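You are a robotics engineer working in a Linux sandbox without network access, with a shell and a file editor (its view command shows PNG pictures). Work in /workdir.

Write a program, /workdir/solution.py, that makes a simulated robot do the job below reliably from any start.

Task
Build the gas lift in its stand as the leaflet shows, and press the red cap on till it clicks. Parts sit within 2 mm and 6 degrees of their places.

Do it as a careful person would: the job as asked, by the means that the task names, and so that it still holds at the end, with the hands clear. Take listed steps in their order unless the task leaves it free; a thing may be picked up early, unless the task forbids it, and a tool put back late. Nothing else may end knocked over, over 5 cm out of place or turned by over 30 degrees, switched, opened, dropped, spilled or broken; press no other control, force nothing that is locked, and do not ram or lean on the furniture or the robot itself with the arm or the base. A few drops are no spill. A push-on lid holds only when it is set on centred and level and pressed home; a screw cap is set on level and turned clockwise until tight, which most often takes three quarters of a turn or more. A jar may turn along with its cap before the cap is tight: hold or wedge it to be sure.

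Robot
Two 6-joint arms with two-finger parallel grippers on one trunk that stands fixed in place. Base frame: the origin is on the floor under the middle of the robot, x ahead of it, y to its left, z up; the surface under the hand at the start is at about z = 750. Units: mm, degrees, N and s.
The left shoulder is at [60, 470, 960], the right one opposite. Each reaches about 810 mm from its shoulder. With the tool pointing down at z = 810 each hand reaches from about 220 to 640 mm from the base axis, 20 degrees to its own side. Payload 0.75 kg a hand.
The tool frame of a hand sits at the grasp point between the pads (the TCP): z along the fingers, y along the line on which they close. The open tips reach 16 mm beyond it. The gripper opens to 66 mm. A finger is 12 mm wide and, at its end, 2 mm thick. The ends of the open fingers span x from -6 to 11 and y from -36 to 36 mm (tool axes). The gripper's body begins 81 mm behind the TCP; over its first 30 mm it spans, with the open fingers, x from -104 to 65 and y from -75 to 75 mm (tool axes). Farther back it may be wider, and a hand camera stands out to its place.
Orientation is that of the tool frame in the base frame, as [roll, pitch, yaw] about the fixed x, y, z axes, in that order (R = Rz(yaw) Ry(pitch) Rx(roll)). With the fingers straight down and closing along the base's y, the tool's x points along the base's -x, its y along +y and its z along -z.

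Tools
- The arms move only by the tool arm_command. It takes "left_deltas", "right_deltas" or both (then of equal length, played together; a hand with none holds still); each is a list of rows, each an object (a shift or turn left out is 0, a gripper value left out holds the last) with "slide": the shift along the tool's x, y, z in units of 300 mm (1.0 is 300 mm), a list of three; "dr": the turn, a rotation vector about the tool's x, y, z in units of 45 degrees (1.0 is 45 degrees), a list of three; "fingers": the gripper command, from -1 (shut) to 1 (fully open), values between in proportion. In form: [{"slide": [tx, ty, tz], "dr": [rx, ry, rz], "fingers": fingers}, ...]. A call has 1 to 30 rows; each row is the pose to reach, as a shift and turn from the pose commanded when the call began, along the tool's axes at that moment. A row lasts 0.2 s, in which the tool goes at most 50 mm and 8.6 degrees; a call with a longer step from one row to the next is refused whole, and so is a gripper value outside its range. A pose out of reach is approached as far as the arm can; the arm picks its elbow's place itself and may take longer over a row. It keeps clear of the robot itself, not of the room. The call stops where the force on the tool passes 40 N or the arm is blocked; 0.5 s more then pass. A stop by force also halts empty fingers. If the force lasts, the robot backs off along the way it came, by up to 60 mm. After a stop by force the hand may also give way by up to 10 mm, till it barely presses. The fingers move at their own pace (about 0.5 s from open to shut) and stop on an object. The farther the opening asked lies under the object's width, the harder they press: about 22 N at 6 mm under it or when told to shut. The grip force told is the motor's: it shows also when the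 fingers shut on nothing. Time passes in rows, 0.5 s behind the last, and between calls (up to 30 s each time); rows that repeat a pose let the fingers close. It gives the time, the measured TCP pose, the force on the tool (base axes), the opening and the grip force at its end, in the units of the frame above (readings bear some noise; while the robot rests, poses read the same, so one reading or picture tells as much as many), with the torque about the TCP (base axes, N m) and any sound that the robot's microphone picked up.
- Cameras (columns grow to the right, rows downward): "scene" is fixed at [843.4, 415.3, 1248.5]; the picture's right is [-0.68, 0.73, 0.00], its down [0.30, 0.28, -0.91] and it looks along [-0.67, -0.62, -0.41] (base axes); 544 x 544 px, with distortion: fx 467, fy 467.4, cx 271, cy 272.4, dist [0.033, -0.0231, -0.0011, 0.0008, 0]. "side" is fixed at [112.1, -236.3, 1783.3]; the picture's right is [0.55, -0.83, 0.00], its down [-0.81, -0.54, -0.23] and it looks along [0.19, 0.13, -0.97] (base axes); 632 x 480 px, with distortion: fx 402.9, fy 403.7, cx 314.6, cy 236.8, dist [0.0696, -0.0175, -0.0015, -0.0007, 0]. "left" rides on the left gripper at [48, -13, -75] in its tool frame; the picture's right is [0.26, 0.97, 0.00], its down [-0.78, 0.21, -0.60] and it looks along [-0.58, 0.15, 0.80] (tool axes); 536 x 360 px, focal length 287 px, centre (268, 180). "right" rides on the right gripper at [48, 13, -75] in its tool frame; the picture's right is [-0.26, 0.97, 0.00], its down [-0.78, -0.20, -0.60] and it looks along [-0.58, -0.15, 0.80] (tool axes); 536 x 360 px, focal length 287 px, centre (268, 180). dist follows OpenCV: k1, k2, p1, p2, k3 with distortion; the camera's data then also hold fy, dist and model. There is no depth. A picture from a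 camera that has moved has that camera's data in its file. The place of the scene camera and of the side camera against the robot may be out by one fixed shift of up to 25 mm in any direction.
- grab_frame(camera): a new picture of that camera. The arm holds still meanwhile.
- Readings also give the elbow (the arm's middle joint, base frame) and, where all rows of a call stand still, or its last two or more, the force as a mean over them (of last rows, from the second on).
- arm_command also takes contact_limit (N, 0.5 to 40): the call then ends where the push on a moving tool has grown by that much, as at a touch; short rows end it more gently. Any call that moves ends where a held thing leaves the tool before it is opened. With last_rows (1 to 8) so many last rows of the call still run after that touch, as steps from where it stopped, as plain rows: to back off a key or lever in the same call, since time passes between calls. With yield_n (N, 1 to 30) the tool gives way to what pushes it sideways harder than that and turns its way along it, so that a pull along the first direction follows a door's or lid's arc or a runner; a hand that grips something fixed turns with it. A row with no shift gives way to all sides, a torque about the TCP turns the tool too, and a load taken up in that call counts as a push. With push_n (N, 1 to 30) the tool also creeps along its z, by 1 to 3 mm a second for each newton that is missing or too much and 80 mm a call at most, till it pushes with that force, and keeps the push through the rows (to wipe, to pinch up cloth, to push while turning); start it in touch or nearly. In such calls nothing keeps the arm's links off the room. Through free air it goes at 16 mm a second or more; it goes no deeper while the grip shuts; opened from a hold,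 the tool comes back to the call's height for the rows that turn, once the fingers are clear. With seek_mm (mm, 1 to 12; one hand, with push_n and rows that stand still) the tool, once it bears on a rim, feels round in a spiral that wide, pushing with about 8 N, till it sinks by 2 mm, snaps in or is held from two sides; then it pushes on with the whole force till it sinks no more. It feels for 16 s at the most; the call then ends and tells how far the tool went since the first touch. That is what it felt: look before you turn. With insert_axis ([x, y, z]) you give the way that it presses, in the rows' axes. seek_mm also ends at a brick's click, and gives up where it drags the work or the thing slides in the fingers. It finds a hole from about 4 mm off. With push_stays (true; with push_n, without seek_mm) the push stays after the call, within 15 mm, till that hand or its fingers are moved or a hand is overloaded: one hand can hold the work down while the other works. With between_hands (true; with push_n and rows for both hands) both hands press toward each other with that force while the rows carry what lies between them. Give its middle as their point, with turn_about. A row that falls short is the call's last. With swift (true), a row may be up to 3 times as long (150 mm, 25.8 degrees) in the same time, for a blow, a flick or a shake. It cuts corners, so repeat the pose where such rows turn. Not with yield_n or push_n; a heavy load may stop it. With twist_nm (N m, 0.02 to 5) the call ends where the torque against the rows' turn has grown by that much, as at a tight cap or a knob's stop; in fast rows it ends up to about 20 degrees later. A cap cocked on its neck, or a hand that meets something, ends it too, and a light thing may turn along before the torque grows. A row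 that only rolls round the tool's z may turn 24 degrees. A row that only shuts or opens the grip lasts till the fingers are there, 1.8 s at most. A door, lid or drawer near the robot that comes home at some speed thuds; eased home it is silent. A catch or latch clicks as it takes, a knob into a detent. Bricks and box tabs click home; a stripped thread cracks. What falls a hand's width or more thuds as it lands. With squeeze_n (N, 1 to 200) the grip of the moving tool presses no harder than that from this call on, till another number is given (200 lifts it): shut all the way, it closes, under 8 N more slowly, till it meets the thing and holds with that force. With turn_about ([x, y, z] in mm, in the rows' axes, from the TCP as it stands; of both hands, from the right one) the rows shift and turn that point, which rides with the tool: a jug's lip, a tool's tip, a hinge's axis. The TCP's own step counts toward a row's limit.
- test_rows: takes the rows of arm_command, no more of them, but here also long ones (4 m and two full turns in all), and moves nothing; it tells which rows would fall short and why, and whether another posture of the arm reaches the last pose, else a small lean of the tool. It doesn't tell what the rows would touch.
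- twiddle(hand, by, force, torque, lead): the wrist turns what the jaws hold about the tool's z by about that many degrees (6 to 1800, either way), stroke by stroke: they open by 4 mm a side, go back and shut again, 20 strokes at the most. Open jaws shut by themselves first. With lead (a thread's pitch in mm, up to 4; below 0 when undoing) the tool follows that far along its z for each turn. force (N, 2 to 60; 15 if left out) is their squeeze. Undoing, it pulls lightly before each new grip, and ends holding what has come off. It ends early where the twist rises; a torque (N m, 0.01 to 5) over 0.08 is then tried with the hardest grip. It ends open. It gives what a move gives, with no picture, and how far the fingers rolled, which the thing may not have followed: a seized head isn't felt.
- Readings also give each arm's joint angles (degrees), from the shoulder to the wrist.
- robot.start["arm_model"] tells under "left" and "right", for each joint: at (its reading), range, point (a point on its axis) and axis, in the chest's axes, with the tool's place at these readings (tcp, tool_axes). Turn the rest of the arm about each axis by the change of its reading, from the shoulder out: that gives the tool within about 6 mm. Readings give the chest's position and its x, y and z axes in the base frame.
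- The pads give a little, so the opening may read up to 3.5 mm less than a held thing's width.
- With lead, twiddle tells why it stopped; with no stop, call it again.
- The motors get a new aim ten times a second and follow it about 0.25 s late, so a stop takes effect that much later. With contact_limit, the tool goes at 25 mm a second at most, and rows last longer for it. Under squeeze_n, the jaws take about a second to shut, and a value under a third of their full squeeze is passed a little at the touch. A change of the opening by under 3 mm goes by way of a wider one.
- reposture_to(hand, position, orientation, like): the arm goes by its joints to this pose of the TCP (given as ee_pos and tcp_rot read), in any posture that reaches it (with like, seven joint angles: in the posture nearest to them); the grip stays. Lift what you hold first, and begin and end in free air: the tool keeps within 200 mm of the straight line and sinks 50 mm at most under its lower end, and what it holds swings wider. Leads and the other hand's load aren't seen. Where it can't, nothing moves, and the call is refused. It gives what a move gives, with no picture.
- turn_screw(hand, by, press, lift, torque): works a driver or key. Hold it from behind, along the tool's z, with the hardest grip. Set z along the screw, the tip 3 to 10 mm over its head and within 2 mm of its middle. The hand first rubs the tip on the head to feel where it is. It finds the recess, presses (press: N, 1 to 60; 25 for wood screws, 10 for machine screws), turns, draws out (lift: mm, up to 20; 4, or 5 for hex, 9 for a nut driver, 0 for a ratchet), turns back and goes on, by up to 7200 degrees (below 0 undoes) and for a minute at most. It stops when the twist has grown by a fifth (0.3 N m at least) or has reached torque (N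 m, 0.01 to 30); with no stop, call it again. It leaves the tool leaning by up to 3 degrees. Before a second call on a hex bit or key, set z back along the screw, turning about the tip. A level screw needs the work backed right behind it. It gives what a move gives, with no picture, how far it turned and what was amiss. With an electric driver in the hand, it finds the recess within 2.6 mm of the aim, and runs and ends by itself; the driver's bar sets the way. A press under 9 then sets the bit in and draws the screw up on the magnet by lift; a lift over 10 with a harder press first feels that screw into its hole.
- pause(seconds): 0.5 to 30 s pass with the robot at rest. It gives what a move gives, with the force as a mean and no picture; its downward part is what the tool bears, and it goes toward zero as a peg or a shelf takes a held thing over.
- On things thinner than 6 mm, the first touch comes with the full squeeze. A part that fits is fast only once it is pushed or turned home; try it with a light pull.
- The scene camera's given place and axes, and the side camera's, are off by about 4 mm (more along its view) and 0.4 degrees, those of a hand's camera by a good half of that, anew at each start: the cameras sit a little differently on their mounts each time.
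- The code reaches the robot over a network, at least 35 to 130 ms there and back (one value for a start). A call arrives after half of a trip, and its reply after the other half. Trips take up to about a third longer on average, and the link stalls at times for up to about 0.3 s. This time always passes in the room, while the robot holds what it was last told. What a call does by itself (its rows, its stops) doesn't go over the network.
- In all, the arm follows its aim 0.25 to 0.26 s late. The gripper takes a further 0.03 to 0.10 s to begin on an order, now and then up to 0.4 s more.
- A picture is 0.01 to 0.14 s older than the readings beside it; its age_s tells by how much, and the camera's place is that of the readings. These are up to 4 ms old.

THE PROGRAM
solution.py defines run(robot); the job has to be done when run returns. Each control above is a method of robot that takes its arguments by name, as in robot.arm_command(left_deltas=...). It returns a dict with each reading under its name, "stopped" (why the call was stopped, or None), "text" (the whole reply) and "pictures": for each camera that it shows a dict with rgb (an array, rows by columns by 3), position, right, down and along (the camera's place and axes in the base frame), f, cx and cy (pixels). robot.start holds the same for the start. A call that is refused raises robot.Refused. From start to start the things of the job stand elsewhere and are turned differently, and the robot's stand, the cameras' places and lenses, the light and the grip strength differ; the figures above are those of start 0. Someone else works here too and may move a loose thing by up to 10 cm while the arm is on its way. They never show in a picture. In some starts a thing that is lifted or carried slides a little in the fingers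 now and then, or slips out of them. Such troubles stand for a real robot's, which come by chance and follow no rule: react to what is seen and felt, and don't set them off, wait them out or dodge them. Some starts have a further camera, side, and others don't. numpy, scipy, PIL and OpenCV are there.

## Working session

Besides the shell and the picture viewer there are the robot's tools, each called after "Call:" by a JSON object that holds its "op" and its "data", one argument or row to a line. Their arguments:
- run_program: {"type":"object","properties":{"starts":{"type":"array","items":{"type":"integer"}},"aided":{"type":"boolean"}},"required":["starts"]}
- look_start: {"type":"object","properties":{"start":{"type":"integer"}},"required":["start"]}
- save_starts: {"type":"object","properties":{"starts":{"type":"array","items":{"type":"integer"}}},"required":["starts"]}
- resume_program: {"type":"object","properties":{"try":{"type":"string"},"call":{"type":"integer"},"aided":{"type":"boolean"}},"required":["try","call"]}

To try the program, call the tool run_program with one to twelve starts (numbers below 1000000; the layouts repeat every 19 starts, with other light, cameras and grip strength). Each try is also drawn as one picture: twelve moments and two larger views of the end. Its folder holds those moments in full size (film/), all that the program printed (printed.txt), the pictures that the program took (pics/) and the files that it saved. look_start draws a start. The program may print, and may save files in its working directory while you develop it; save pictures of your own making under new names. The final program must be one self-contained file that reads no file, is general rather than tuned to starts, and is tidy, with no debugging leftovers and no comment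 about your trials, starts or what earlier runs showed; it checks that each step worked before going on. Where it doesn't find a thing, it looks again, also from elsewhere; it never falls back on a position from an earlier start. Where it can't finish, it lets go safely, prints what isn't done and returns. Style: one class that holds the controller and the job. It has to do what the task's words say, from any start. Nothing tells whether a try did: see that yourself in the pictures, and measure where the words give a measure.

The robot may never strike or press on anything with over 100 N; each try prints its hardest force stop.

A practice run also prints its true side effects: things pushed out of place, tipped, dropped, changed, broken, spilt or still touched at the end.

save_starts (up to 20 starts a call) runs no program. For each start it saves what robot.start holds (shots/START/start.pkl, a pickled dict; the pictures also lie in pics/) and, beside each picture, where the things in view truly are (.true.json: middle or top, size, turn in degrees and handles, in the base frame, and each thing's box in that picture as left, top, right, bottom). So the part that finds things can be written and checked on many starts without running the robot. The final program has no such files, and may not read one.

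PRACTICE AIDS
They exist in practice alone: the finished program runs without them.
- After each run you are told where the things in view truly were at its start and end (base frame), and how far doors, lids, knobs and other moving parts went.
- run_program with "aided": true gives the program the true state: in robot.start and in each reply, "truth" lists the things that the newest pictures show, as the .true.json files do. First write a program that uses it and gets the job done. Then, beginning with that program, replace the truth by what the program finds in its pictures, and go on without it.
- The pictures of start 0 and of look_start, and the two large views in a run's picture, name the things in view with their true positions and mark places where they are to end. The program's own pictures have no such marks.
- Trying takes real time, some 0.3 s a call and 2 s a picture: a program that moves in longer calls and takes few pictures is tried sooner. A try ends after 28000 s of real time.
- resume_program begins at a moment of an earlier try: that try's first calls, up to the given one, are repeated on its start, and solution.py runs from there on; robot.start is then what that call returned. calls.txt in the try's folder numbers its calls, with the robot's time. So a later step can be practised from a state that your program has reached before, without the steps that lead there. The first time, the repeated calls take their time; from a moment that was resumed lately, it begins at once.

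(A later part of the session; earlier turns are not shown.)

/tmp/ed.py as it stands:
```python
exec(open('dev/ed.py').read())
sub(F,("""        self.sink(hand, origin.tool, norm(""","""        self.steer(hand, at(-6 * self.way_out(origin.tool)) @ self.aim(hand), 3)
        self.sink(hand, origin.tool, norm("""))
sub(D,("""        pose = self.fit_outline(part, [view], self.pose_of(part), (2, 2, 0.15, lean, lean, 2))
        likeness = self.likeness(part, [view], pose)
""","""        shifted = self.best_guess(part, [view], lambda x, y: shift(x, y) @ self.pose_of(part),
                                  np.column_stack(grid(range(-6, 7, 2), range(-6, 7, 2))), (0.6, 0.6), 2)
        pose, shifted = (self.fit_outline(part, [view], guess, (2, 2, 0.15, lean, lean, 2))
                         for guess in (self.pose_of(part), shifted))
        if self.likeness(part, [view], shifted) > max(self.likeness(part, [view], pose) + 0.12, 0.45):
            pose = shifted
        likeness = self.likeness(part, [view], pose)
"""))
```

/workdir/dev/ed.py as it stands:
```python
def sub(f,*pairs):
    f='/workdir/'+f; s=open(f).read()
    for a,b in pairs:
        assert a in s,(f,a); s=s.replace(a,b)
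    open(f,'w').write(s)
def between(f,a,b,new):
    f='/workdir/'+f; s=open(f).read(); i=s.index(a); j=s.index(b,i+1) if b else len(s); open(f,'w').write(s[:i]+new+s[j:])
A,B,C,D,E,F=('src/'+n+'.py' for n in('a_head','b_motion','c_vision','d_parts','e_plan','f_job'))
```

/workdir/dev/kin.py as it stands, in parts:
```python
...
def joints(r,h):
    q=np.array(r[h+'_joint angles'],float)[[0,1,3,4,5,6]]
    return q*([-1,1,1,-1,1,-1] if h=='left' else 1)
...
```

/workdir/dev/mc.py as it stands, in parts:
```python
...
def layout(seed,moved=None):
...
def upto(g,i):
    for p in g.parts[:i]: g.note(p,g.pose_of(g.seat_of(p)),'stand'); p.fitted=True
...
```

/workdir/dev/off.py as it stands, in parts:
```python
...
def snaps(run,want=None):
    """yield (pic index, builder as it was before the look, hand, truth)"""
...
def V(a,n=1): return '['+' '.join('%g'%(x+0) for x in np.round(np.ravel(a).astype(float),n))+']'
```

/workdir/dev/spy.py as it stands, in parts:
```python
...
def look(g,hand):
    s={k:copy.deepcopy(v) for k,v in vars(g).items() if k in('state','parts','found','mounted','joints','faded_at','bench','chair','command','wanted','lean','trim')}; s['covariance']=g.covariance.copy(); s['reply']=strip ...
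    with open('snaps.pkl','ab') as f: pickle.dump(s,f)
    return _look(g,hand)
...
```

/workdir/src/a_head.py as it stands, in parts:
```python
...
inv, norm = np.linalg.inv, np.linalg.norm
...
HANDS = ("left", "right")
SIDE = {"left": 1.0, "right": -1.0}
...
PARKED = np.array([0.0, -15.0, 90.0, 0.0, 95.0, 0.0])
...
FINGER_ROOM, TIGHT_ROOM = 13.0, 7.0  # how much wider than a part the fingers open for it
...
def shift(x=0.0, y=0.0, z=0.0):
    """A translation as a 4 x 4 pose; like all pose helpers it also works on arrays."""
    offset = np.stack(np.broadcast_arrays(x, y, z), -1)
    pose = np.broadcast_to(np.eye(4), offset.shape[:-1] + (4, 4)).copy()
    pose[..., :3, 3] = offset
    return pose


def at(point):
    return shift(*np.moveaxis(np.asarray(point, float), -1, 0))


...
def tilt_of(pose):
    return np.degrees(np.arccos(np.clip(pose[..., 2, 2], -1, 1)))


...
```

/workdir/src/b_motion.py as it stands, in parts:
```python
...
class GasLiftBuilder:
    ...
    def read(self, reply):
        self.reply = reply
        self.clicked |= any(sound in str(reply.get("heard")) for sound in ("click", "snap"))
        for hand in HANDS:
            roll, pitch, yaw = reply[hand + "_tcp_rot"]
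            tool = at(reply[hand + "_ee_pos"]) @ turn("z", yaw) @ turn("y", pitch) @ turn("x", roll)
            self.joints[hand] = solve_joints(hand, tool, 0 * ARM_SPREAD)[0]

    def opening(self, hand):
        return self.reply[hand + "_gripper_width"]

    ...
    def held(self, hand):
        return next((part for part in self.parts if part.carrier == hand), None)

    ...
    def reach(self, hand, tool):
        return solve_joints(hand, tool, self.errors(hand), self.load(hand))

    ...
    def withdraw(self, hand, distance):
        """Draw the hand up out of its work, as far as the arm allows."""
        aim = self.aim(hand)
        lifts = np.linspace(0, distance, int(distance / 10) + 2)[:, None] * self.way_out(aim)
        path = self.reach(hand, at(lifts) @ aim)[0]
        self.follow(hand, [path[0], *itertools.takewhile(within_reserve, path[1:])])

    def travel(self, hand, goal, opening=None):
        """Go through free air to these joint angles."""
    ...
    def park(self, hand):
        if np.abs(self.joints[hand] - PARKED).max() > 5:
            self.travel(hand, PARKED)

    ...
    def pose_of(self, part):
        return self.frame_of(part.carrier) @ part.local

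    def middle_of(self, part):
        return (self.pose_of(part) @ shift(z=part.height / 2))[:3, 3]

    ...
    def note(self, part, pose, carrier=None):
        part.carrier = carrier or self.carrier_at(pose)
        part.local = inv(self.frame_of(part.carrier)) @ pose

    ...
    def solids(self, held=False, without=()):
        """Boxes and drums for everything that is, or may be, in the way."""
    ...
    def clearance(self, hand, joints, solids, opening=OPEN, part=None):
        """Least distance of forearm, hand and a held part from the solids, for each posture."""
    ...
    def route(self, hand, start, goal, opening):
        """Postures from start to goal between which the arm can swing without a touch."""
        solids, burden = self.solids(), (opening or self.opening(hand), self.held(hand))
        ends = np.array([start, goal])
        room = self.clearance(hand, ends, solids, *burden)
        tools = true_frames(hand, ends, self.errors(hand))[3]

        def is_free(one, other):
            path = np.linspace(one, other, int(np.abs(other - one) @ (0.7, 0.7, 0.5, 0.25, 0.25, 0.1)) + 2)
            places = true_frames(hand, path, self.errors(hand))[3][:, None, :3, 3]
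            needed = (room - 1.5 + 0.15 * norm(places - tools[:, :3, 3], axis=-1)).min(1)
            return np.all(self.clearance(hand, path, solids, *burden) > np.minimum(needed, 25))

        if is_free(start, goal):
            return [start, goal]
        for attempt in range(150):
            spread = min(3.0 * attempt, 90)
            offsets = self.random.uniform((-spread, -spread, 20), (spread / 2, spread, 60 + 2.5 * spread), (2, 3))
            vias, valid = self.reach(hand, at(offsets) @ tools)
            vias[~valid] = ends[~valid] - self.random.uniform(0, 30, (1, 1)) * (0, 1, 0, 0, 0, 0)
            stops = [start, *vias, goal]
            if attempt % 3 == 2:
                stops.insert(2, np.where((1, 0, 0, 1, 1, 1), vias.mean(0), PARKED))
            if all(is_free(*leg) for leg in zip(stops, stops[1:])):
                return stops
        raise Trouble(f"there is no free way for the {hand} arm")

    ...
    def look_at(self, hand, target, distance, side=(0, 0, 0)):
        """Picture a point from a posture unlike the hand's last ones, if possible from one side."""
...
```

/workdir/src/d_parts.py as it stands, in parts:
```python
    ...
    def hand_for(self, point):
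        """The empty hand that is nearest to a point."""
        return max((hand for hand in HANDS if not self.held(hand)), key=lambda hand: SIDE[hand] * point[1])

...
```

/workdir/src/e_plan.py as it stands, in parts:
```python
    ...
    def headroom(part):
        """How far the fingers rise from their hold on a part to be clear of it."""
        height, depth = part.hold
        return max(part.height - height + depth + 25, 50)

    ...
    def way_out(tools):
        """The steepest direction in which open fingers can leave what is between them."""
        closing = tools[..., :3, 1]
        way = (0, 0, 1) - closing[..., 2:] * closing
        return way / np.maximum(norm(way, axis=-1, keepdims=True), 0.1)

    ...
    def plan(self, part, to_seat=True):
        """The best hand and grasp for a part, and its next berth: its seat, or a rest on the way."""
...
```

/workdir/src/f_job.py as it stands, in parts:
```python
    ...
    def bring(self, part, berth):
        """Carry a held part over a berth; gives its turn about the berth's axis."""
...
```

View /workdir/runs/038_start6004/film.png

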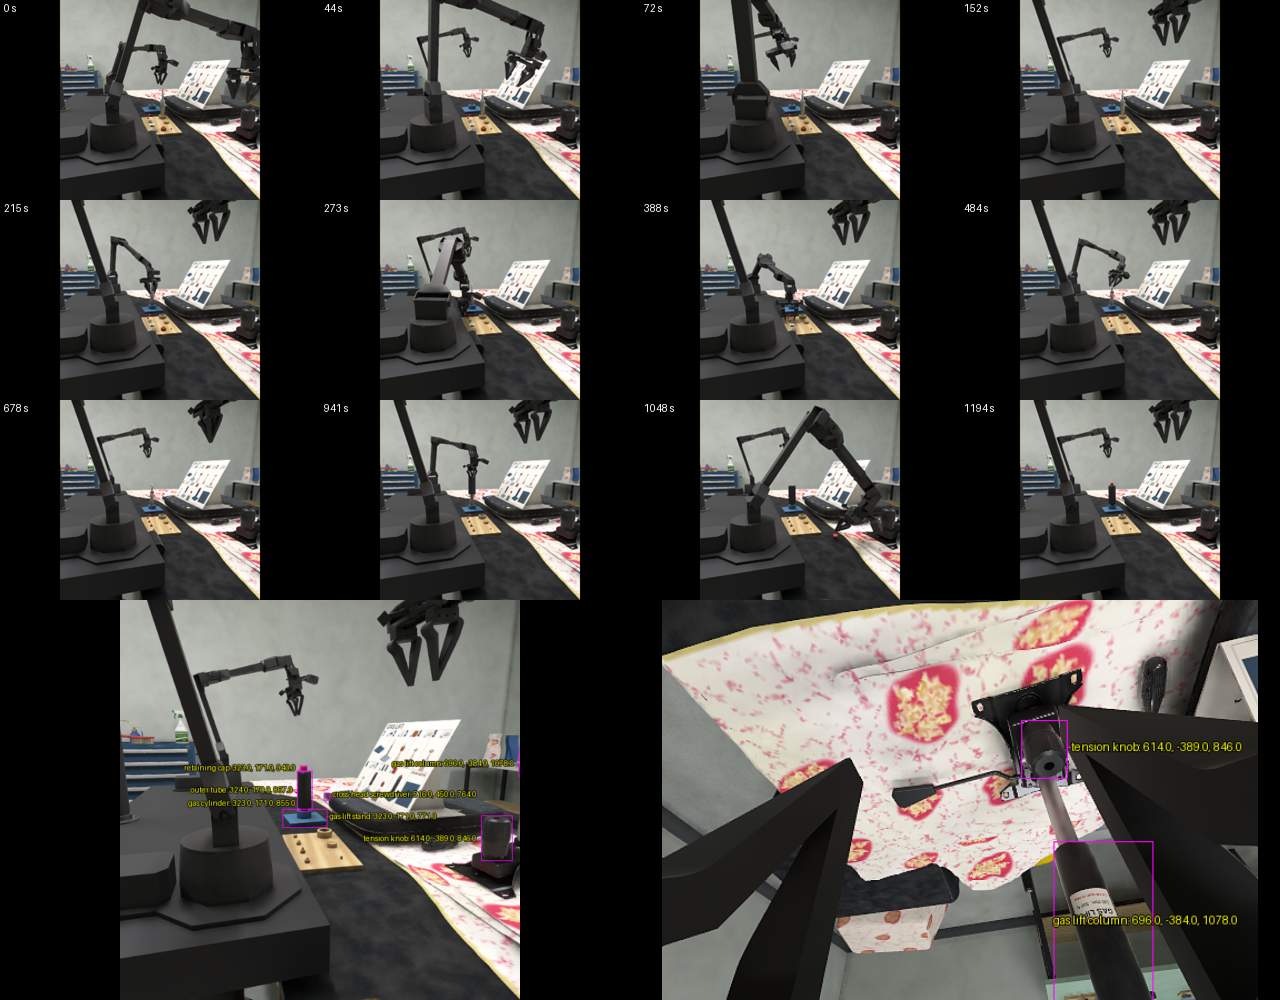

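Call:
{"op": "run_program", "data": {
  "starts": [6009,6010,6011,6012,6013,6014,6015,6016]
}}

```text
start 6009: the program ran to its end; ended at 974 s after 516 calls; force stops 0; side effects: none; picture: runs/039_start6009/film.png
truly, at the start (base frame, mm): gas lift stand middle [363.0, 167.0, 771.0], turned 56.0 degrees; gas cylinder middle [456.0, 3.0, 851.0], turned -90.0 degrees; rubber buffer middle [323.0, -139.0, 758.0], turned 66.0 degrees; bearing washer middle [371.0, -52.0, 771.0], turned -90.0 degrees; ball cage middle [372.0, -117.0, 772.0], turned -90.0 degrees; bearing washer middle [372.0, -182.0, 771.0], turned -90.0 degrees; outer tube middle [482.0, -335.0, 775.0], turned 2.0 degrees; retaining cap middle [351.0, -285.0, 759.0], turned -92.0 degrees; gas lift parts board middle [417.0, -87.0, 766.0], turned -90.0 degrees; screw middle [586.0, 324.0, 821.0], turned -90.0 degrees; gas lift leaflet middle [720.0, 90.0, 963.0], turned -90.0 degrees
truly, at the end (base frame, mm): gas lift stand middle [363.0, 167.0, 771.0], turned 56.0 degrees; gas cylinder middle [362.0, 167.0, 855.0], turned -104.0 degrees; rubber buffer middle [362.0, 166.0, 884.0], turned 111.0 degrees; bearing washer middle [362.0, 167.0, 917.0], turned 0.0 degrees; ball cage middle [362.0, 167.0, 921.0], turned -150.0 degrees; bearing washer middle [362.0, 167.0, 924.0], turned 15.0 degrees; outer tube middle [362.0, 166.0, 867.0], turned 91.0 degrees; retaining cap middle [362.0, 167.0, 940.0], turned -36.0 degrees; screw middle [586.0, 324.0, 821.0], turned -90.0 degrees
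truly, parts that move: tension knob turns from 0 (shut) to 2160 (open) degrees: 720 at the start, 720 to 720 on the way, 720 at the end; gas lift column slides from 0 (shut) to 100 (open) mm: 100 at the start, 100 to 100 on the way, 100 at the end; rocking housing turns from 0 (shut) to 12 (open) degrees: -0 at the start, -0 to -0 on the way, -0 at the end; height lever turns from 0 (shut) to 10 (open) degrees: -0 at the start, -0 to -0 on the way, -0 at the end
Trouble: the red cap isn't where it was.
The gas lift is built and its cap has clicked.

start 6010: the program ran to its end; ended at 286 s after 121 calls; force stops 0; side effects: none; picture: runs/039_start6010/film.png
truly, at the start (base frame, mm): gas lift stand middle [317.0, 139.0, 771.0], turned -15.0 degrees; gas cylinder middle [379.0, -14.0, 851.0], turned -87.0 degrees; rubber buffer middle [433.0, 113.0, 758.0], turned -76.0 degrees; bearing washer middle [297.0, -73.0, 771.0], turned -87.0 degrees; ball cage middle [301.0, -138.0, 772.0], turned -87.0 degrees; bearing washer middle [304.0, -203.0, 771.0], turned -87.0 degrees; outer tube middle [418.0, -313.0, 813.0], turned -58.0 degrees; retaining cap middle [254.0, -221.0, 759.0], turned 141.0 degrees; screw middle [536.0, 274.0, 821.0], turned -90.0 degrees; gas lift leaflet middle [670.0, 40.0, 963.0], turned -90.0 degrees; gas lift parts board middle [344.0, -106.0, 766.0], turned -87.0 degrees; chair seat middle [728.0, 82.0, 790.0], turned -90.0 degrees; cross-head screwdriver middle [566.0, 450.0, 764.0], turned -95.0 degrees; screw middle [695.0, 427.0, 769.0], turned 132.0 degrees
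truly, at the end (base frame, mm): gas lift stand middle [317.0, 139.0, 771.0], turned -15.0 degrees; gas cylinder middle [316.0, 139.0, 855.0], turned -86.0 degrees; rubber buffer middle [433.0, 113.0, 758.0], turned -76.0 degrees; bearing washer middle [297.0, -73.0, 771.0], turned -87.0 degrees; ball cage middle [301.0, -138.0, 772.0], turned -87.0 degrees; bearing washer middle [304.0, -203.0, 771.0], turned -87.0 degrees; outer tube middle [418.0, -313.0, 813.0], turned -58.0 degrees; retaining cap middle [254.0, -221.0, 759.0], turned 141.0 degrees; gas lift column middle [746.0, -384.0, 1078.0], slid to 100.0 (shut 0.0, open 100.0); screw middle [536.0, 274.0, 821.0], turned -90.0 degrees; cross-head screwdriver middle [566.0, 450.0, 764.0], turned -95.0 degrees; tension knob middle [664.0, -389.0, 846.0], turned to 720.0 degrees (shut 0.0, open 2160.0)
truly, parts that move: gas lift column slides from 0 (shut) to 100 (open) mm: 100 at the start, 100 to 100 on the way, 100 at the end; tension knob turns from 0 (shut) to 2160 (open) degrees: 720 at the start, 720 to 720 on the way, 720 at the end; rocking housing turns from 0 (shut) to 12 (open) degrees: -0 at the start, -0 to -0 on the way, -0 at the end
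Trouble: there is no free way for the left arm.
Trouble: there is no free way for the left arm.
Trouble: there is no free way for the left arm.
Trouble: there is no free way for the left arm.
Trouble: there is no free way for the left arm.
Trouble: there is no free way for the left arm.
Trouble: there is no free way for the left arm.
Trouble: there is no free way for the left arm.
Trouble: there is no free way for the left arm.
Trouble: there is no free way for the left arm.
Trouble: there is no free way for the left arm.
Trouble: there is no free way for the left arm.
Trouble: there is no free way for the left arm.
Trouble: there is no free way for the left arm.
Not done: the rubber buffer is not fitted.
Not done: the lower washer is not fitted.
Not done: the ball cage is not fitted.
Not done: the upper washer is not fitted.
Not done: the outer tube is not fitted.
Not done: the red cap is not fitted.

start 6011: the program ran to its end; ended at 880 s after 460 calls; force stops 0; side effects: none; picture: runs/039_start6011/film.png
truly, at the start (base frame, mm): gas lift stand middle [361.0, 172.0, 771.0], turned 161.0 degrees; gas cylinder middle [405.0, -64.0, 851.0], turned -95.0 degrees; rubber buffer middle [367.0, 25.0, 758.0], turned 118.0 degrees; bearing washer middle [315.0, -111.0, 771.0], turned -95.0 degrees; ball cage middle [310.0, -176.0, 772.0], turned -95.0 degrees; bearing washer middle [304.0, -240.0, 771.0], turned -95.0 degrees; outer tube middle [397.0, -153.0, 825.0], turned -95.0 degrees; retaining cap middle [348.0, -29.0, 771.0], turned -136.0 degrees; gas lift parts board middle [357.0, -150.0, 766.0], turned -95.0 degrees; screw middle [536.0, 274.0, 821.0], turned -90.0 degrees; gas lift leaflet middle [670.0, 40.0, 963.0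], turned -90.0 degrees; flat screwdriver middle [718.0, -192.0, 764.0], turned 6.0 degrees; screw middle [663.0, 267.0, 821.0], turned -90.0 degrees
truly, at the end (base frame, mm): gas lift stand middle [361.0, 172.0, 771.0], turned 161.0 degrees; gas cylinder middle [360.0, 171.0, 855.0], turned -39.0 degrees; rubber buffer middle [360.0, 171.0, 884.0], turned 154.0 degrees; bearing washer middle [361.0, 172.0, 917.0], turned 0.0 degrees; ball cage middle [361.0, 172.0, 921.0], turned 0.0 degrees; bearing washer middle [360.0, 172.0, 924.0], turned 96.0 degrees; outer tube middle [360.0, 171.0, 867.0], turned -44.0 degrees; retaining cap middle [360.0, 171.0, 940.0], turned -112.0 degrees; gas lift column middle [746.0, -384.0, 1078.0], slid to 100.0 (shut 0.0, open 100.0); screw middle [536.0, 274.0, 821.0], turned -90.0 degrees; tension knob middle [664.0, -389.0, 846.0], turned to 720.0 degrees (shut 0.0, open 2160.0); cross-head screwdriver middle [566.0, 450.0, 764.0], turned -95.0 degrees
truly, parts that move: gas lift column slides from 0 (shut) to 100 (open) mm: 100 at the start, 100 to 100 on the way, 100 at the end; tension knob turns from 0 (shut) to 2160 (open) degrees: 720 at the start, 720 to 720 on the way, 720 at the end; rocking housing turns from 0 (shut) to 12 (open) degrees: -0 at the start, -0 to -0 on the way, -0 at the end; height lever turns from 0 (shut) to 10 (open) degrees: -0 at the start, -0 to -0 on the way, -0 at the end
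Trouble: the rubber buffer isn't where it was.
The gas lift is built and its cap has clicked.

start 6012: the program ran to its end; ended at 889 s after 449 calls; force stops 0; side effects: none; picture: runs/039_start6012/film.png
truly, at the start (base frame, mm): gas lift stand middle [418.0, 70.0, 771.0], turned 89.0 degrees; gas cylinder middle [508.0, -82.0, 851.0], turned -89.0 degrees; rubber buffer middle [523.0, -2.0, 758.0], turned -101.0 degrees; bearing washer middle [424.0, -139.0, 771.0], turned -89.0 degrees; ball cage middle [425.0, -204.0, 772.0], turned -89.0 degrees; bearing washer middle [426.0, -269.0, 771.0], turned -89.0 degrees; outer tube middle [489.0, -211.0, 825.0], turned -159.0 degrees; retaining cap middle [420.0, -361.0, 759.0], turned -123.0 degrees; gas lift parts board middle [469.0, -173.0, 766.0], turned -89.0 degrees
truly, at the end (base frame, mm): gas lift stand middle [418.0, 70.0, 771.0], turned 89.0 degrees; gas cylinder middle [418.0, 70.0, 855.0], turned -87.0 degrees; rubber buffer middle [419.0, 70.0, 884.0], turned -95.0 degrees; bearing washer middle [419.0, 70.0, 917.0], turned 9.0 degrees; ball cage middle [419.0, 70.0, 921.0], turned -21.0 degrees; bearing washer middle [419.0, 70.0, 924.0], turned -118.0 degrees; outer tube middle [418.0, 70.0, 867.0], turned -124.0 degrees; retaining cap middle [418.0, 70.0, 940.0], turned -150.0 degrees
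truly, parts that move: tension knob turns from 0 (shut) to 2160 (open) degrees: 720 at the start, 720 to 720 on the way, 720 at the end; rocking housing turns from 0 (shut) to 12 (open) degrees: -0 at the start, -0 to -0 on the way, -0 at the end; gas lift column slides from 0 (shut) to 100 (open) mm: 100 at the start, 100 to 100 on the way, 100 at the end
The gas lift is built and its cap has clicked.

start 6013: the program ran to its end; ended at 838 s after 444 calls; force stops 0; side effects: none; picture: runs/039_start6013/film.png
truly, at the start (base frame, mm): gas lift stand middle [425.0, 71.0, 771.0], turned -137.0 degrees; gas cylinder middle [502.0, -143.0, 851.0], turned -89.0 degrees; rubber buffer middle [463.0, -87.0, 764.0], turned -83.0 degrees; bearing washer middle [418.0, -199.0, 771.0], turned -89.0 degrees; ball cage middle [419.0, -264.0, 772.0], turned -89.0 degrees; bearing washer middle [420.0, -329.0, 771.0], turned -89.0 degrees; outer tube middle [465.0, -410.0, 813.0], turned -96.0 degrees; retaining cap middle [340.0, -142.0, 759.0], turned 17.0 degrees; gas lift parts board middle [464.0, -234.0, 766.0], turned -89.0 degrees; screw middle [636.0, 174.0, 821.0], turned -90.0 degrees; gas lift leaflet middle [770.0, -60.0, 963.0], turned -90.0 degrees
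truly, at the end (base frame, mm): gas lift stand middle [425.0, 71.0, 771.0], turned -137.0 degrees; gas cylinder middle [425.0, 70.0, 855.0], turned -49.0 degrees; rubber buffer middle [425.0, 70.0, 884.0], turned -94.0 degrees; bearing washer middle [425.0, 70.0, 917.0], turned 101.0 degrees; ball cage middle [425.0, 70.0, 921.0], turned 69.0 degrees; bearing washer middle [425.0, 70.0, 924.0], turned 126.0 degrees; outer tube middle [426.0, 70.0, 867.0], turned -51.0 degrees; retaining cap middle [425.0, 70.0, 940.0], turned 34.0 degrees
truly, parts that move: tension knob turns from 0 (shut) to 2160 (open) degrees: 720 at the start, 720 to 720 on the way, 720 at the end; spares carton right bottom flap turns from 90 (shut) to 0 (open) degrees: -0 at the start, -0 to -0 on the way, -0 at the end; rocking housing turns from 0 (shut) to 12 (open) degrees: -0 at the start, -0 to -0 on the way, -0 at the end
The gas lift is built and its cap has clicked.

start 6014: the program ran to its end; ended at 753 s after 403 calls; force stops 0; side effects: none; picture: runs/039_start6014/film.png
truly, at the start (base frame, mm): gas lift stand middle [289.0, 82.0, 771.0], turned 9.0 degrees; gas cylinder middle [340.0, -150.0, 851.0], turned -90.0 degrees; rubber buffer middle [245.0, -399.0, 758.0], turned -20.0 degrees; bearing washer middle [255.0, -205.0, 771.0], turned -90.0 degrees; ball cage middle [255.0, -270.0, 772.0], turned -90.0 degrees; bearing washer middle [255.0, -335.0, 771.0], turned -90.0 degrees; outer tube middle [291.0, -55.0, 813.0], turned 72.0 degrees; retaining cap middle [207.0, -240.0, 759.0], turned -140.0 degrees; screw middle [486.0, 174.0, 821.0], turned -90.0 degrees; gas lift leaflet middle [620.0, -60.0, 963.0], turned -90.0 degrees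; tension knob middle [614.0, -489.0, 846.0], turned to 720.0 degrees (shut 0.0, open 2160.0); gas lift column middle [696.0, -484.0, 1078.0], slid to 100.0 (shut 0.0, open 100.0); gas lift parts board middle [300.0, -240.0, 766.0], turned -90.0 degrees; chair seat middle [678.0, -18.0, 790.0], turned -90.0 degrees; rocking housing middle [669.0, -485.0, 809.0], turned to -0.0 degrees (shut 0.0, open 12.0); flat screwdriver middle [668.0, -292.0, 764.0], turned 6.0 degrees
truly, at the end (base frame, mm): gas lift stand middle [289.0, 82.0, 771.0], turned 9.0 degrees; gas cylinder middle [289.0, 82.0, 855.0], turned -62.0 degrees; rubber buffer middle [290.0, 82.0, 884.0], turned 126.0 degrees; bearing washer middle [289.0, 82.0, 917.0], turned 139.0 degrees; ball cage middle [289.0, 82.0, 921.0], turned 165.0 degrees; bearing washer middle [289.0, 82.0, 924.0], turned 153.0 degrees; outer tube middle [290.0, 82.0, 867.0], turned 78.0 degrees; retaining cap middle [289.0, 82.0, 940.0], turned 119.0 degrees; gas lift column middle [696.0, -484.0, 1078.0], slid to 100.0 (shut 0.0, open 100.0); tension knob middle [614.0, -489.0, 846.0], turned to 720.0 degrees (shut 0.0, open 2160.0); cross-head screwdriver middle [516.0, 350.0, 764.0], turned -95.0 degrees; screw middle [576.0, 370.0, 770.0], turned 172.0 degrees
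truly, parts that move: tension knob turns from 0 (shut) to 2160 (open) degrees: 720 at the start, 720 to 720 on the way, 720 at the end; gas lift column slides from 0 (shut) to 100 (open) mm: 100 at the start, 100 to 100 on the way, 100 at the end; rocking housing turns from 0 (shut) to 12 (open) degrees: -0 at the start, -0 to -0 on the way, -0 at the end
Trouble: the stand isn't where it was.
The gas lift is built and its cap has clicked.

start 6015: the program ran to its end; ended at 794 s after 429 calls; force stops 0; side effects: none; picture: runs/039_start6015/film.png
truly, at the start (base frame, mm): gas lift stand middle [425.0, 225.0, 771.0], turned -82.0 degrees; gas cylinder middle [425.0, -13.0, 851.0], turned -90.0 degrees; rubber buffer middle [373.0, -3.0, 770.0], turned 18.0 degrees; bearing washer middle [340.0, -68.0, 771.0], turned -90.0 degrees; ball cage middle [340.0, -133.0, 772.0], turned -90.0 degrees; bearing washer middle [340.0, -198.0, 771.0], turned -90.0 degrees; outer tube middle [514.0, -303.0, 775.0], turned 34.0 degrees; retaining cap middle [336.0, 72.0, 759.0], turned 54.0 degrees; gas lift parts board middle [385.0, -103.0, 766.0], turned -90.0 degrees; screw middle [586.0, 324.0, 821.0], turned -90.0 degrees; gas lift leaflet middle [720.0, 90.0, 963.0], turned -90.0 degrees
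truly, at the end (base frame, mm): gas lift stand middle [425.0, 225.0, 771.0], turned -82.0 degrees; gas cylinder middle [424.0, 225.0, 855.0], turned -40.0 degrees; rubber buffer middle [424.0, 225.0, 884.0], turned 75.0 degrees; bearing washer middle [424.0, 225.0, 917.0], turned 17.0 degrees; ball cage middle [425.0, 225.0, 921.0], turned 13.0 degrees; bearing washer middle [424.0, 226.0, 924.0], turned 22.0 degrees; outer tube middle [423.0, 225.0, 867.0], turned 103.0 degrees; retaining cap middle [424.0, 225.0, 940.0], turned 81.0 degrees; screw middle [586.0, 324.0, 821.0], turned -90.0 degrees
truly, parts that move: tension knob turns from 0 (shut) to 2160 (open) degrees: 720 at the start, 720 to 720 on the way, 720 at the end; gas lift column slides from 0 (shut) to 100 (open) mm: 100 at the start, 100 to 100 on the way, 100 at the end; rocking housing turns from 0 (shut) to 12 (open) degrees: -0 at the start, -0 to -0 on the way, -0 at the end; height lever turns from 0 (shut) to 10 (open) degrees: -0 at the start, -0 to -0 on the way, -0 at the end
The gas lift is built and its cap has clicked.

start 6016: the program ran to its end; ended at 876 s after 474 calls; force stops 0; side effects: none; picture: runs/039_start6016/film.png
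truly, at the start (base frame, mm): gas lift stand middle [441.0, 235.0, 771.0], turned -134.0 degrees; gas cylinder middle [490.0, 50.0, 851.0], turned -90.0 degrees; rubber buffer middle [344.0, -33.0, 758.0], turned -61.0 degrees; bearing washer middle [405.0, -5.0, 771.0], turned -90.0 degrees; ball cage middle [405.0, -70.0, 772.0], turned -90.0 degrees; bearing washer middle [405.0, -135.0, 771.0], turned -90.0 degrees; outer tube middle [484.0, -231.0, 813.0], turned -142.0 degrees; retaining cap middle [354.0, -131.0, 759.0], turned -42.0 degrees; gas lift parts board middle [450.0, -40.0, 766.0], turned -90.0 degrees; screw middle [636.0, 374.0, 821.0], turned -90.0 degrees; gas lift leaflet middle [770.0, 140.0, 963.0], turned -90.0 degrees
truly, at the end (base frame, mm): gas lift stand middle [441.0, 235.0, 771.0], turned -134.0 degrees; gas cylinder middle [441.0, 234.0, 855.0], turned -64.0 degrees; rubber buffer middle [441.0, 234.0, 884.0], turned -102.0 degrees; bearing washer middle [441.0, 234.0, 917.0], turned -6.0 degrees; ball cage middle [441.0, 234.0, 921.0], turned -149.0 degrees; bearing washer middle [441.0, 234.0, 924.0], turned -121.0 degrees; outer tube middle [440.0, 234.0, 867.0], turned -93.0 degrees; retaining cap middle [441.0, 234.0, 940.0], turned 32.0 degrees; screw middle [636.0, 374.0, 821.0], turned -90.0 degrees
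truly, parts that move: tension knob turns from 0 (shut) to 2160 (open) degrees: 720 at the start, 720 to 720 on the way, 720 at the end; gas lift column slides from 0 (shut) to 100 (open) mm: 100 at the start, 100 to 100 on the way, 100 at the end; rocking housing turns from 0 (shut) to 12 (open) degrees: -0 at the start, -0 to -0 on the way, -0 at the end; height lever turns from 0 (shut) to 10 (open) degrees: -0 at the start, -0 to -0 on the way, -0 at the end
Trouble: the rubber buffer isn't where it was.
The gas lift is built and its cap has clicked.
```

```bash
cd /workdir; cp solution.py my/final_v1.py; cat dev/spy.py | head -60; cat dev/mc.py
```

```text
TN={'tube':'outer tube','cap':'retaining cap','buffer':'rubber buffer','cylinder':'gas cylinder','washer':'bearing washer','cage':'ball cage'}
def V(a,n=1): return '['+' '.join('%g'%(x+0) for x in np.round(np.ravel(a).astype(float),n))+']'
def tru(g,p):
    if p.carrier is None: return 'none'
    pose=g.pose_of(p); c=(pose@shift(z=p.height/2+(1 if p.kind in('cylinder','cap') else 0)))[:3,3]
    ts=[t for t in g.robot.fresh if t['name']==TN[p.kind]]; st=g.robot.truth.get('gas lift stand')
    s='m%s/%.0f'%(V(c-g.landmark('stand')[:3,3]),tilt_of(pose))
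    if ts and st:
        t=min(ts,key=lambda t:norm(t['centre']-c)); s+=' t%s/%s'%(V(np.array(t['centre'])-[*st['centre'][:2],762]),t['tilt'])
    return s
def gstr(G): return V(G[:3,3])+V(np.degrees([np.arctan2(G[0,2],-G[2,2]),np.arcsin(G[1,2])]))
def spy(name,after):
    if not hasattr(GasLiftBuilder,name): return
    old=getattr(GasLiftBuilder,name)
    def new(g,*a,**k):
        try: r=old(g,*a,**k)
        except Trouble as e:
            if not hasattr(e,'told'): P('#%d p%d %s TROUBLE %s'%(len(g.robot.log)-1,g.robot.npic-1,name,e),V(g.likes[-2:],2)); e.told=1
            raise
        t=after(g,r,*a,**k)
        if t: P('#%d p%d %s'%(len(g.robot.log)-1,g.robot.npic-1,t))
        return r
    setattr(GasLiftBuilder,name,new)
def keep(g,p,v,tag,back=1):
    g.robot.marks.append((g.robot.npic-back,tag,p.kind,inv(v.camera)@(v.tool@p.local if p.carrier in HANDS else g.pose_of(p)))); return ''
def an(v): return ''.join(a[0] for a in v.anchors)+''.join('?'+a[0] for a in v.doubts)
GasLiftBuilder.likes=[]; GasLiftBuilder.forces=[]
spy('likeness',lambda g,r,*a:g.likes.append(r))
GasLiftBuilder.fits=[]; GasLiftBuilder.rips=[]; spy('fit_outline',lambda g,r,*a:g.fits.append(r)); spy('ripple',lambda g,r,*a:g.rips.append(100*r))
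spy('bearing',lambda g,r,*a:g.forces.append(r))
def pitch_of(G): G=inv(G); return np.degrees(np.arctan2(G[0,2],-G[2,2]))
spy('plan',lambda g,r,p,*a,**k:('' if r[2].final else 'rest %s/%.0f'%(V(g.pose_of(r[2])[:3,3],0),tilt_of(r[2].local))) if p.carrier in HANDS else '=== %s %s pitch %.0f %s q%s'%(p.name,r[0],pitch_of(r[1]),'' if r[2].final else 'relay',V(g.reach(r[0],g.pose_of(p)@r[1])[0],0)))
spy('confirm',lambda g,r,p,v:'confirm %.2f %s %s %s'%(g.likes[-1],tru(g,p),an(v),'rip %.1f'%(100*g.ripple(p,v,g.pose_of(p))) if p.height<10 else '')+keep(g,p,v,'c'))
spy('check_grip',lambda g,v,p,*a:'cg %s w%.1f %s %s %s'%(V(g.likes[-2:],2),g.opening(p.carrier),gstr(p.local),tru(g,p),an(v))+keep(g,p,v,'g'))
spy('search',lambda g,r,p,*a,**k:'search %s %s %s'%(p.kind,p.carrier and V((g.pose_of(p)@shift(z=p.height/2))[:3,3],0)+'/%.0f'%tilt_of(p.local),V(g.likes[-3:],2)))
spy('sink',lambda g,r,h,t,a,b,*_:'sink %.0f..%.0f -> %s F%s lag%s'%(a,b,r and round(r,1),V(g.forces[-6:]),V((g.tool(h)-g.aim(h))[:3,3])))
spy('is_seated',lambda g,r,p:'seated %s %.2f d%s rip%s %s'%(r,g.likes[-1],V((g.fits[-1]-g.pose_of(g.seat_of(p)))[:3,3]),V(g.rips[-2:]) if p.height<10 else '',tru(g,p))+keep(g,p,g.views[-2],'s',2)+keep(g,p,g.views[-1],'s'))
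for n in('advance','stand_back','pick','lower','survey','travel','let_go','press_cap','coax'): spy(n,lambda *a,**k:'')
def status(g,h,tag):
    P('#%d'%(len(g.robot.log)-1),tag,'lag',V((g.tool(h)-g.aim(h))[:3,3]),'F',V(g.reply[h+'_force'],0),'w',g.opening(h),[l for l in g.reply['text'].split('\n') if not l.startswith(('left_','right_','chest','time_s')) and 'joints allow' not in l])
import copy
_look=GasLiftBuilder.look
def look(g,hand):
    s={k:copy.deepcopy(v) for k,v in vars(g).items() if k in('state','parts','found','mounted','joints','faded_at','bench','chair','command','wanted','lean','trim')}; s['covariance']=g.covariance.copy(); s['reply']=strip(g.reply)
    with open('snaps.pkl','ab') as f: pickle.dump(s,f)
    return _look(g,hand)
GasLiftBuilder.look=look
MAXT=[9]
def go(g):
    old=g.stand_back; n=[0]; pick=g.pick
    def sb():
        n[0]+=1
        if n[0]>MAXT[0]: raise SystemError('too many troubles')
        old()
    def pk(p,*a): g.robot.busy=None; pick(p,*a); g.robot.busy=TN[p.kind]
    g.stand_back=sb; g.pick=pk; g.build(); P('END',[p.name for p in g.undone()],'cpu %.0f'%time.process_time())
exec(open('/workdir/dev/off.py').read())
start=pickle.load(open('/workdir/shots/0/start.pkl','rb'))
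def layout(seed,moved=None):
    r=np.random.default_rng(seed); g=GasLiftBuilder(SimpleNamespace(start=start))
    while True:
        b=r.uniform((290,-240,-12),(472,-10,12)); s=b+r.uniform((-76,224,0),(40,360,0)); s[2]=r.uniform(-20,20)
        if 285<s[0]<450 and s[1]<270: break
    g.state[STATE['board']],g.state[STATE['stand']]=b,s; g.found=set(LANDMARKS); g.bench=at(g.landmark('board')[:3,3]); B=g.landmark('board')
    g.note(g.parts[0],B@shift(*SOCKET))
    for p,peg in zip(g.parts[2:5],PEGS): g.note(p,B@shift(*peg,PEG_SEAT))
    gap=r.uniform(max(97,s[0]-b[0]+90),135); g.chair=shift(b[0]+gap-2,b[1],830); seat=[box(g.bench@shift(gap+236,220,0),(236,260,70)),box(shift(0,0,TABLE),(172,900,82))]
    def free(p,x,y,lying,hd):
        pose=g.resting(p,np.array([x]),np.array([y]),np.array([hd]),90*lying)[0]; bl=part_balls(p); c=carried(pose,bl[:,:3])
        S=[s for s in g.solids(held=True,without=[p.name,'table','board','stand','room','platform','chair'])]+seat
        if (distance_to(S,c)-bl[:,3]).min()<5 or x<b[0]-160+p.radius: return None
        on=distance_to([s for s in g.solids() if s.name in LANDMARKS],c*(1,1,0)+(0,0,PLATE-1))
        if on.min()<4 and on.max()>0: return None
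        return pose
    for i in (5,1,6):
        p=g.parts[i]; lying=r.random()<{5:.26,1:0.02,6:.16}[i]; hd=r.uniform(0,360)
        while True:
            x,y=b[:2]+r.uniform((-125,-250 if lying else -210),(90,260))
            pose=free(p,x,y,lying,hd)
            if pose is not None and np.hypot(x,y)<600: break
        g.note(p,pose); p.xy=np.array([x,y]); p.args=(lying,hd)
    if moved:
        p=g.parts[moved]
        for _ in range(50):
            x,y=p.xy+turn('z',r.uniform(0,360))[:2,0]*r.uniform(40,100); pose=free(p,x,y,*p.args)
            if pose is not None and abs(pose[2,3]-g.pose_of(p)[2,3])<2: g.note(p,pose); break
    return g
def upto(g,i):
    for p in g.parts[:i]: g.note(p,g.pose_of(g.seat_of(p)),'stand'); p.fitted=True
def graspable(g,p,room=13,shallow=0):
    pitches,spins=np.arange(-150,151,10),turn('z',np.arange(0,360,7.5)); height,depth=p.hold
    height=np.interp(np.abs(pitches),(50,80,100,130),(height+shallow,*[p.height/2]*2,p.height-height))
    tools=g.pose_of(p)@(spins@(shift(z=height)@turn('y',180+pitches)@at((0,0,depth)-FINGERTIP))[:,None]).reshape(-1,4,4)
    return any(np.isfinite(g.awkwardness(h,p,tools,g.headroom(p),2*p.radius+room)).any() for h in HANDS)
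def touchable(g,p,o=24):
    pitch,spin=grid(np.arange(-50,51,10),np.arange(0,360,10)); m=(g.pose_of(p)@shift(z=p.height/2))[:3,3]+(0,0,p.radius if tilt_of(p.local)>45 else p.height/2)
    tools=at(m)@turn('z',spin)@turn('y',180+pitch)@at(-FINGERTIP)
    return any(np.isfinite(g.awkwardness(h,p,tools,45,o)).any() for h in HANDS)
if __name__=='__main__':
  import collections; C=collections.Counter(); N=int(sys.argv[1])
  for seed in range(N):
    for moved in (None,1,5,6):
        g=layout(seed,moved)
        for i,p in enumerate(g.parts):
            if moved and i!=moved: continue
            upto(g,i)
            if graspable(g,p): continue
            tube=g.parts[5]; c=tube.carrier
            def without():
                if i>=5: return False
                l=tube.local; tube.local=shift(0,5000); r=graspable(g,p,7); tube.local=l; return r
            k='tight' if graspable(g,p,7) else 'shallow' if p.height>10 and graspable(g,p,7,3) else 'tube' if without() else 'touch' if touchable(g,p) else 'touch2' if touchable(g,p,2) else 'NONE'
            C[p.name,bool(moved),tilt_of(p.local)>45,k]+=1
            if k in('NONE','touch2') or k=='touch' and i!=5: print(seed,p.name,moved,k,'tilt %.0f'%tilt_of(p.local),V((g.pose_of(p)@shift(z=p.height/2))[:3,3],0),'rel',V((inv(g.bench)@g.pose_of(p)@shift(z=p.height/2))[:2,3],0),'stand',V((inv(at(g.landmark('stand')[:3,3]))@g.pose_of(p)@shift(z=p.height/2))[:2,3],0))
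  for k in sorted(C): print(k,C[k])
```

```bash
cd /workdir; sed -i 's/SimpleNamespace(start=start)/SimpleNamespace(Refused=KeyError,start=start)/' dev/mc.py; cat dev/t18.py; for r in runs/03[0-7]*; do n=${r##*start}; if [ $((n % 19)) = 6 ]; then echo $r; grep -m2 "=== rubber" $r/out.txt; fi; done; tail -12 runs/039_start6010/calls.txt | cut -c1-150
```

```text
__name__='x'
exec(open('/workdir/dev/mc.py').read())
# chains of plans for a part that is upside down / lying / as it is
import collections; C=collections.Counter()
i,mode,N=int(sys.argv[1]),sys.argv[2],int(sys.argv[3])
for seed in range(N):
    g=layout(seed); upto(g,i); p=g.parts[i]; t=time.time()
    if mode=='flip': p.local=p.local@shift(z=p.height)@turn('x',180)
    s='%d tilt %.0f at %s n%d:'%(seed,tilt_of(p.local),V(g.middle_of(p)[:2],0),len(g.rest_places(p,90)))
    for n in range(6):
        try: h,G,b=g.plan(p)
        except Trouble: s+=' FAIL'; n='fail'; break
        Gi=inv(G); s+=' %s%.0f->%s'%(h[0],np.degrees(np.arctan2(Gi[0,2],-Gi[2,2])),'seat' if b.final else V(g.pose_of(b)[:2,3],0)+'/%.0f'%tilt_of(b.local))
        if b.final: break
        g.note(p,g.pose_of(b))
    C[n]+=1; print(s,'%.0fs'%(time.time()-t),flush=True)
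print(C)
runs/032_start215
#89 p29 === rubber buffer left pitch 20  q[-52 42 86 26 46 93]
#91 p29 === rubber buffer left pitch 20  q[-52 42 86 26 46 93]
runs/034_start3103
#96 p29 === rubber buffer left pitch 10  q[-48 43 82 12 49 109]
110 257.0 s arm_command
111 260.1 s arm_command
112 261.4 s arm_command
113 264.8 s arm_command
114 266.1 s arm_command
115 269.7 s arm_command
116 271.0 s arm_command
117 274.4 s arm_command
118 275.6 s arm_command
119 279.1 s arm_command
120 280.4 s arm_command
121 285.4 s arm_command
```

```bash
cd /workdir; grep -h "no free way" runs/0*/out.txt | wc -l; grep -l "no free way" runs/0[23]*/out.txt; cat > dev/t22.py <<'E'
exec(open('/workdir/dev/off.py').read())
for k,g,h,t in snaps('runs/032_start215',[29]):
    g.look(h); g.parts[0].fitted=True; p=g.parts[1]; hand,grasp,b=g.plan(p); T=g.pose_of(p)@grasp; way=g.way_out(T)
    print(hand,V(g.middle_of(p)),V(g.chair[:3,3]),'z',V(T[:3,2],2),'x',V(T[:3,0],2),'way',V(way,2))
    for up in (0,25,50,70,100,130,160,200):
        q,ok=g.reach(hand,at(up*way)@T); print(up,V(q,0),ok,sorted((round(float(g.clearance(hand,q,[s],p.opening))),s.name) for s in g.solids())[:3])
    goal=g.reach(hand,at(50*way)@T)[0]
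    for i in range(6):
        t=time.time()
        try: r=len(g.route(hand,g.joints[hand],goal,p.opening))
        except Trouble: r='fail'
        print(r,round(time.time()-t,1))
E
python dev/t22.py
```

```text
1
runs/032_start215/out.txt
left [431.4 111.1 758] [466.6 -108.8 830] z [0.33 0.11 -0.94] x [0.89 0.29 0.34] way [0 0 1]
0 [-52 42 86 26 46 93] True [(3, 'table'), (7, 'rubber buffer'), (14, 'gas cylinder')]
25 [-52 40 85 25 49 95] True [(14, 'rubber buffer'), (18, 'gas cylinder'), (21, 'chair')]
50 [-52 37 85 24 52 96] True [(22, 'chair'), (26, 'gas cylinder'), (27, 'gas cylinder')]
70 [-52 35 84 23 54 98] True [(22, 'chair'), (26, 'gas cylinder'), (28, 'gas cylinder')]
100 [-52 32 83 22 58 100] True [(29, 'gas cylinder'), (33, 'chair'), (38, 'gas cylinder')]
130 [-52 30 80 21 62 101] True [(40, 'gas cylinder'), (50, 'gas cylinder'), (58, 'chair')]
160 [-52 28 78 21 67 103] True [(54, 'gas cylinder'), (69, 'gas cylinder'), (86, 'chair')]
200 [-52 26 73 20 73 106] True [(79, 'gas cylinder'), (98, 'gas cylinder'), (120, 'gas cylinder')]
fail 1.9
fail 2.1
fail 2.1
fail 2.1
fail 1.8
fail 1.8
```

```bash
cd /workdir; nproc; cat > dev/t23.py <<'E'
__name__='x'
exec(open('/workdir/dev/mc.py').read())
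# whole chains with routes
def setq(g,h,q): g.joints[h]=g.wanted[h]=q
def go(g,h,q,o,tag):
    t=time.time()
    try: g.route(h,g.joints[h],q,o)
    except Trouble: out.append('NOWAY '+tag+' room'+V(g.clearance(h,np.array([g.joints[h],q]),g.solids(),o or g.opening(h),g.held(h))))
    else:
        if getattr(g,'neck',0): out.append('neck%d %s'%(g.neck,tag))
    setq(g,h,q)
    if o: g.reply[h+'_gripper_width']=o
def follow(h,path,*a,**k): setq(g,h,path[-1])
for seed in range(int(sys.argv[1]),int(sys.argv[2])):
    g=layout(seed,(None,1,5,6)[seed%4]); out=[]; g.reply=dict(g.reply); t0=time.time()
    for h in HANDS: setq(g,h,PARKED.copy())
    g.follow=follow; g.look=lambda h:None
    for i,p in enumerate(g.parts):
        upto(g,i)
        for n in range(6):
            try:
                try: h,G,b=g.plan(p)
                except Trouble: p.opening,p.hold=2*p.radius+TIGHT_ROOM,(p.hold[0],min(p.hold[1],5)); h,G,b=g.plan(p)
            except Trouble: out.append('noplan '+p.kind); break
            g.travel=lambda h,q,o=None:go(g,h,q,o,tag+' '+p.kind)
            tag='to'; T=g.pose_of(p)@G; g.park(HANDS[h=='left']); g.travel(h,g.reach(h,at(g.headroom(p)*g.way_out(T))@T)[0],p.opening)
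            P0=g.pose_of(p); lying=tilt_of(p.local)>45; p.carrier,p.local=h,inv(G); setq(g,h,g.reach(h,T)[0]); g.reply[h+'_gripper_width']=2*p.radius-1.3
            g.withdraw(h,50+p.height*lying); tag='bring'
            try: b=g.plan(p)[2]; spin=g.bring(p,b)
            except Trouble as e: out.append(str(e)); g.note(p,P0); setq(g,h,PARKED.copy()); break
            setq(g,h,g.reach(h,shift(z=b.drop)@g.pose_of(b)@spin@G)[0]); g.note(p,g.pose_of(b)); g.reply[h+'_gripper_width']=p.opening
            g.withdraw(h,max(b.entry+25,g.headroom(p)))
            if b.final:
                tag='look'; point=g.pose_of(b)[:3,3]+(0,0,0.7*p.height); hh=g.hand_for(point); g.look=lambda h:1
                if not all([g.look_at(hh,point,135+0.7*p.height,(x,SIDE[hh],0.5)) for x in (-1.5,0.5)]): out.append('noview '+p.kind)
                break
        else: out.append('loop '+p.kind)
    print(seed,out,'%.0fs'%(time.time()-t0),flush=True)
E
cat > /tmp/e.py <<'E'
exec(open('dev/ed.py').read())
sub(B,('''        def is_free(one, other):
''','''        def is_free(one, other, neck):
            """Near either end the way may be narrow; beyond that neck it has to widen."""
'''),
('''            needed = (room - 1.5 + 0.15 * norm(places - tools[:, :3, 3], axis=-1)).min(1)
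''','''            beyond = np.maximum(norm(places - tools[:, :3, 3], axis=-1) - neck, 0)
            needed = (room - 1.5 - np.abs(room) * neck / 300 + 0.15 * beyond).min(1)
'''),
("        if is_free(start, goal):","        if is_free(start, goal, 0):"),
("        for attempt in range(150):","        for neck, attempt in itertools.product((0, 50, 100, 200), range(70)):"),
("is_free(*leg)","is_free(*leg, neck)"))
E
python /tmp/e.py; python dev/t22.py | tail -3; export OMP_NUM_THREADS=1 OPENBLAS_NUM_THREADS=1; timeout 200 python dev/t23.py 0 6 '                return stops=>                self.neck=neck; return stops' '            return [start, goal]=>            self.neck=0; return [start, goal]'
```

```text
2
4 0.8
4 0.9
4 0.8
0 [] 11s
1 [] 7s
2 [] 3s
3 [] 13s
4 [] 3s
5 [] 9s
```

```bash
cd /workdir; export OMP_NUM_THREADS=1 OPENBLAS_NUM_THREADS=1; for a in "6 130" "130 260"; do timeout 560 python dev/t23.py $a '                return stops=>                self.neck=neck; return stops' '            return [start, goal]=>            self.neck=0; return [start, goal]' > "my/t23_${a// /_}.txt" 2>&1 & done; wait; cat my/t23_*.txt | wc -l; cat my/t23_*.txt | grep -v '\[\]' | cut -c1-170
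```

```text
131
145 ['loop washer'] 12s
152 ['noplan buffer'] 10s
162 ['neck50 to cap'] 6s
165 ['noplan buffer'] 25s
168 ['neck50 to buffer'] 15s
181 ['noplan buffer'] 14s
7 ['neck50 bring cap'] 17s
12 ['noplan cap'] 10s
30 ['noplan buffer'] 9s
35 ['neck50 to cap', 'neck50 bring cap'] 6s
54 ['noplan buffer'] 8s
```

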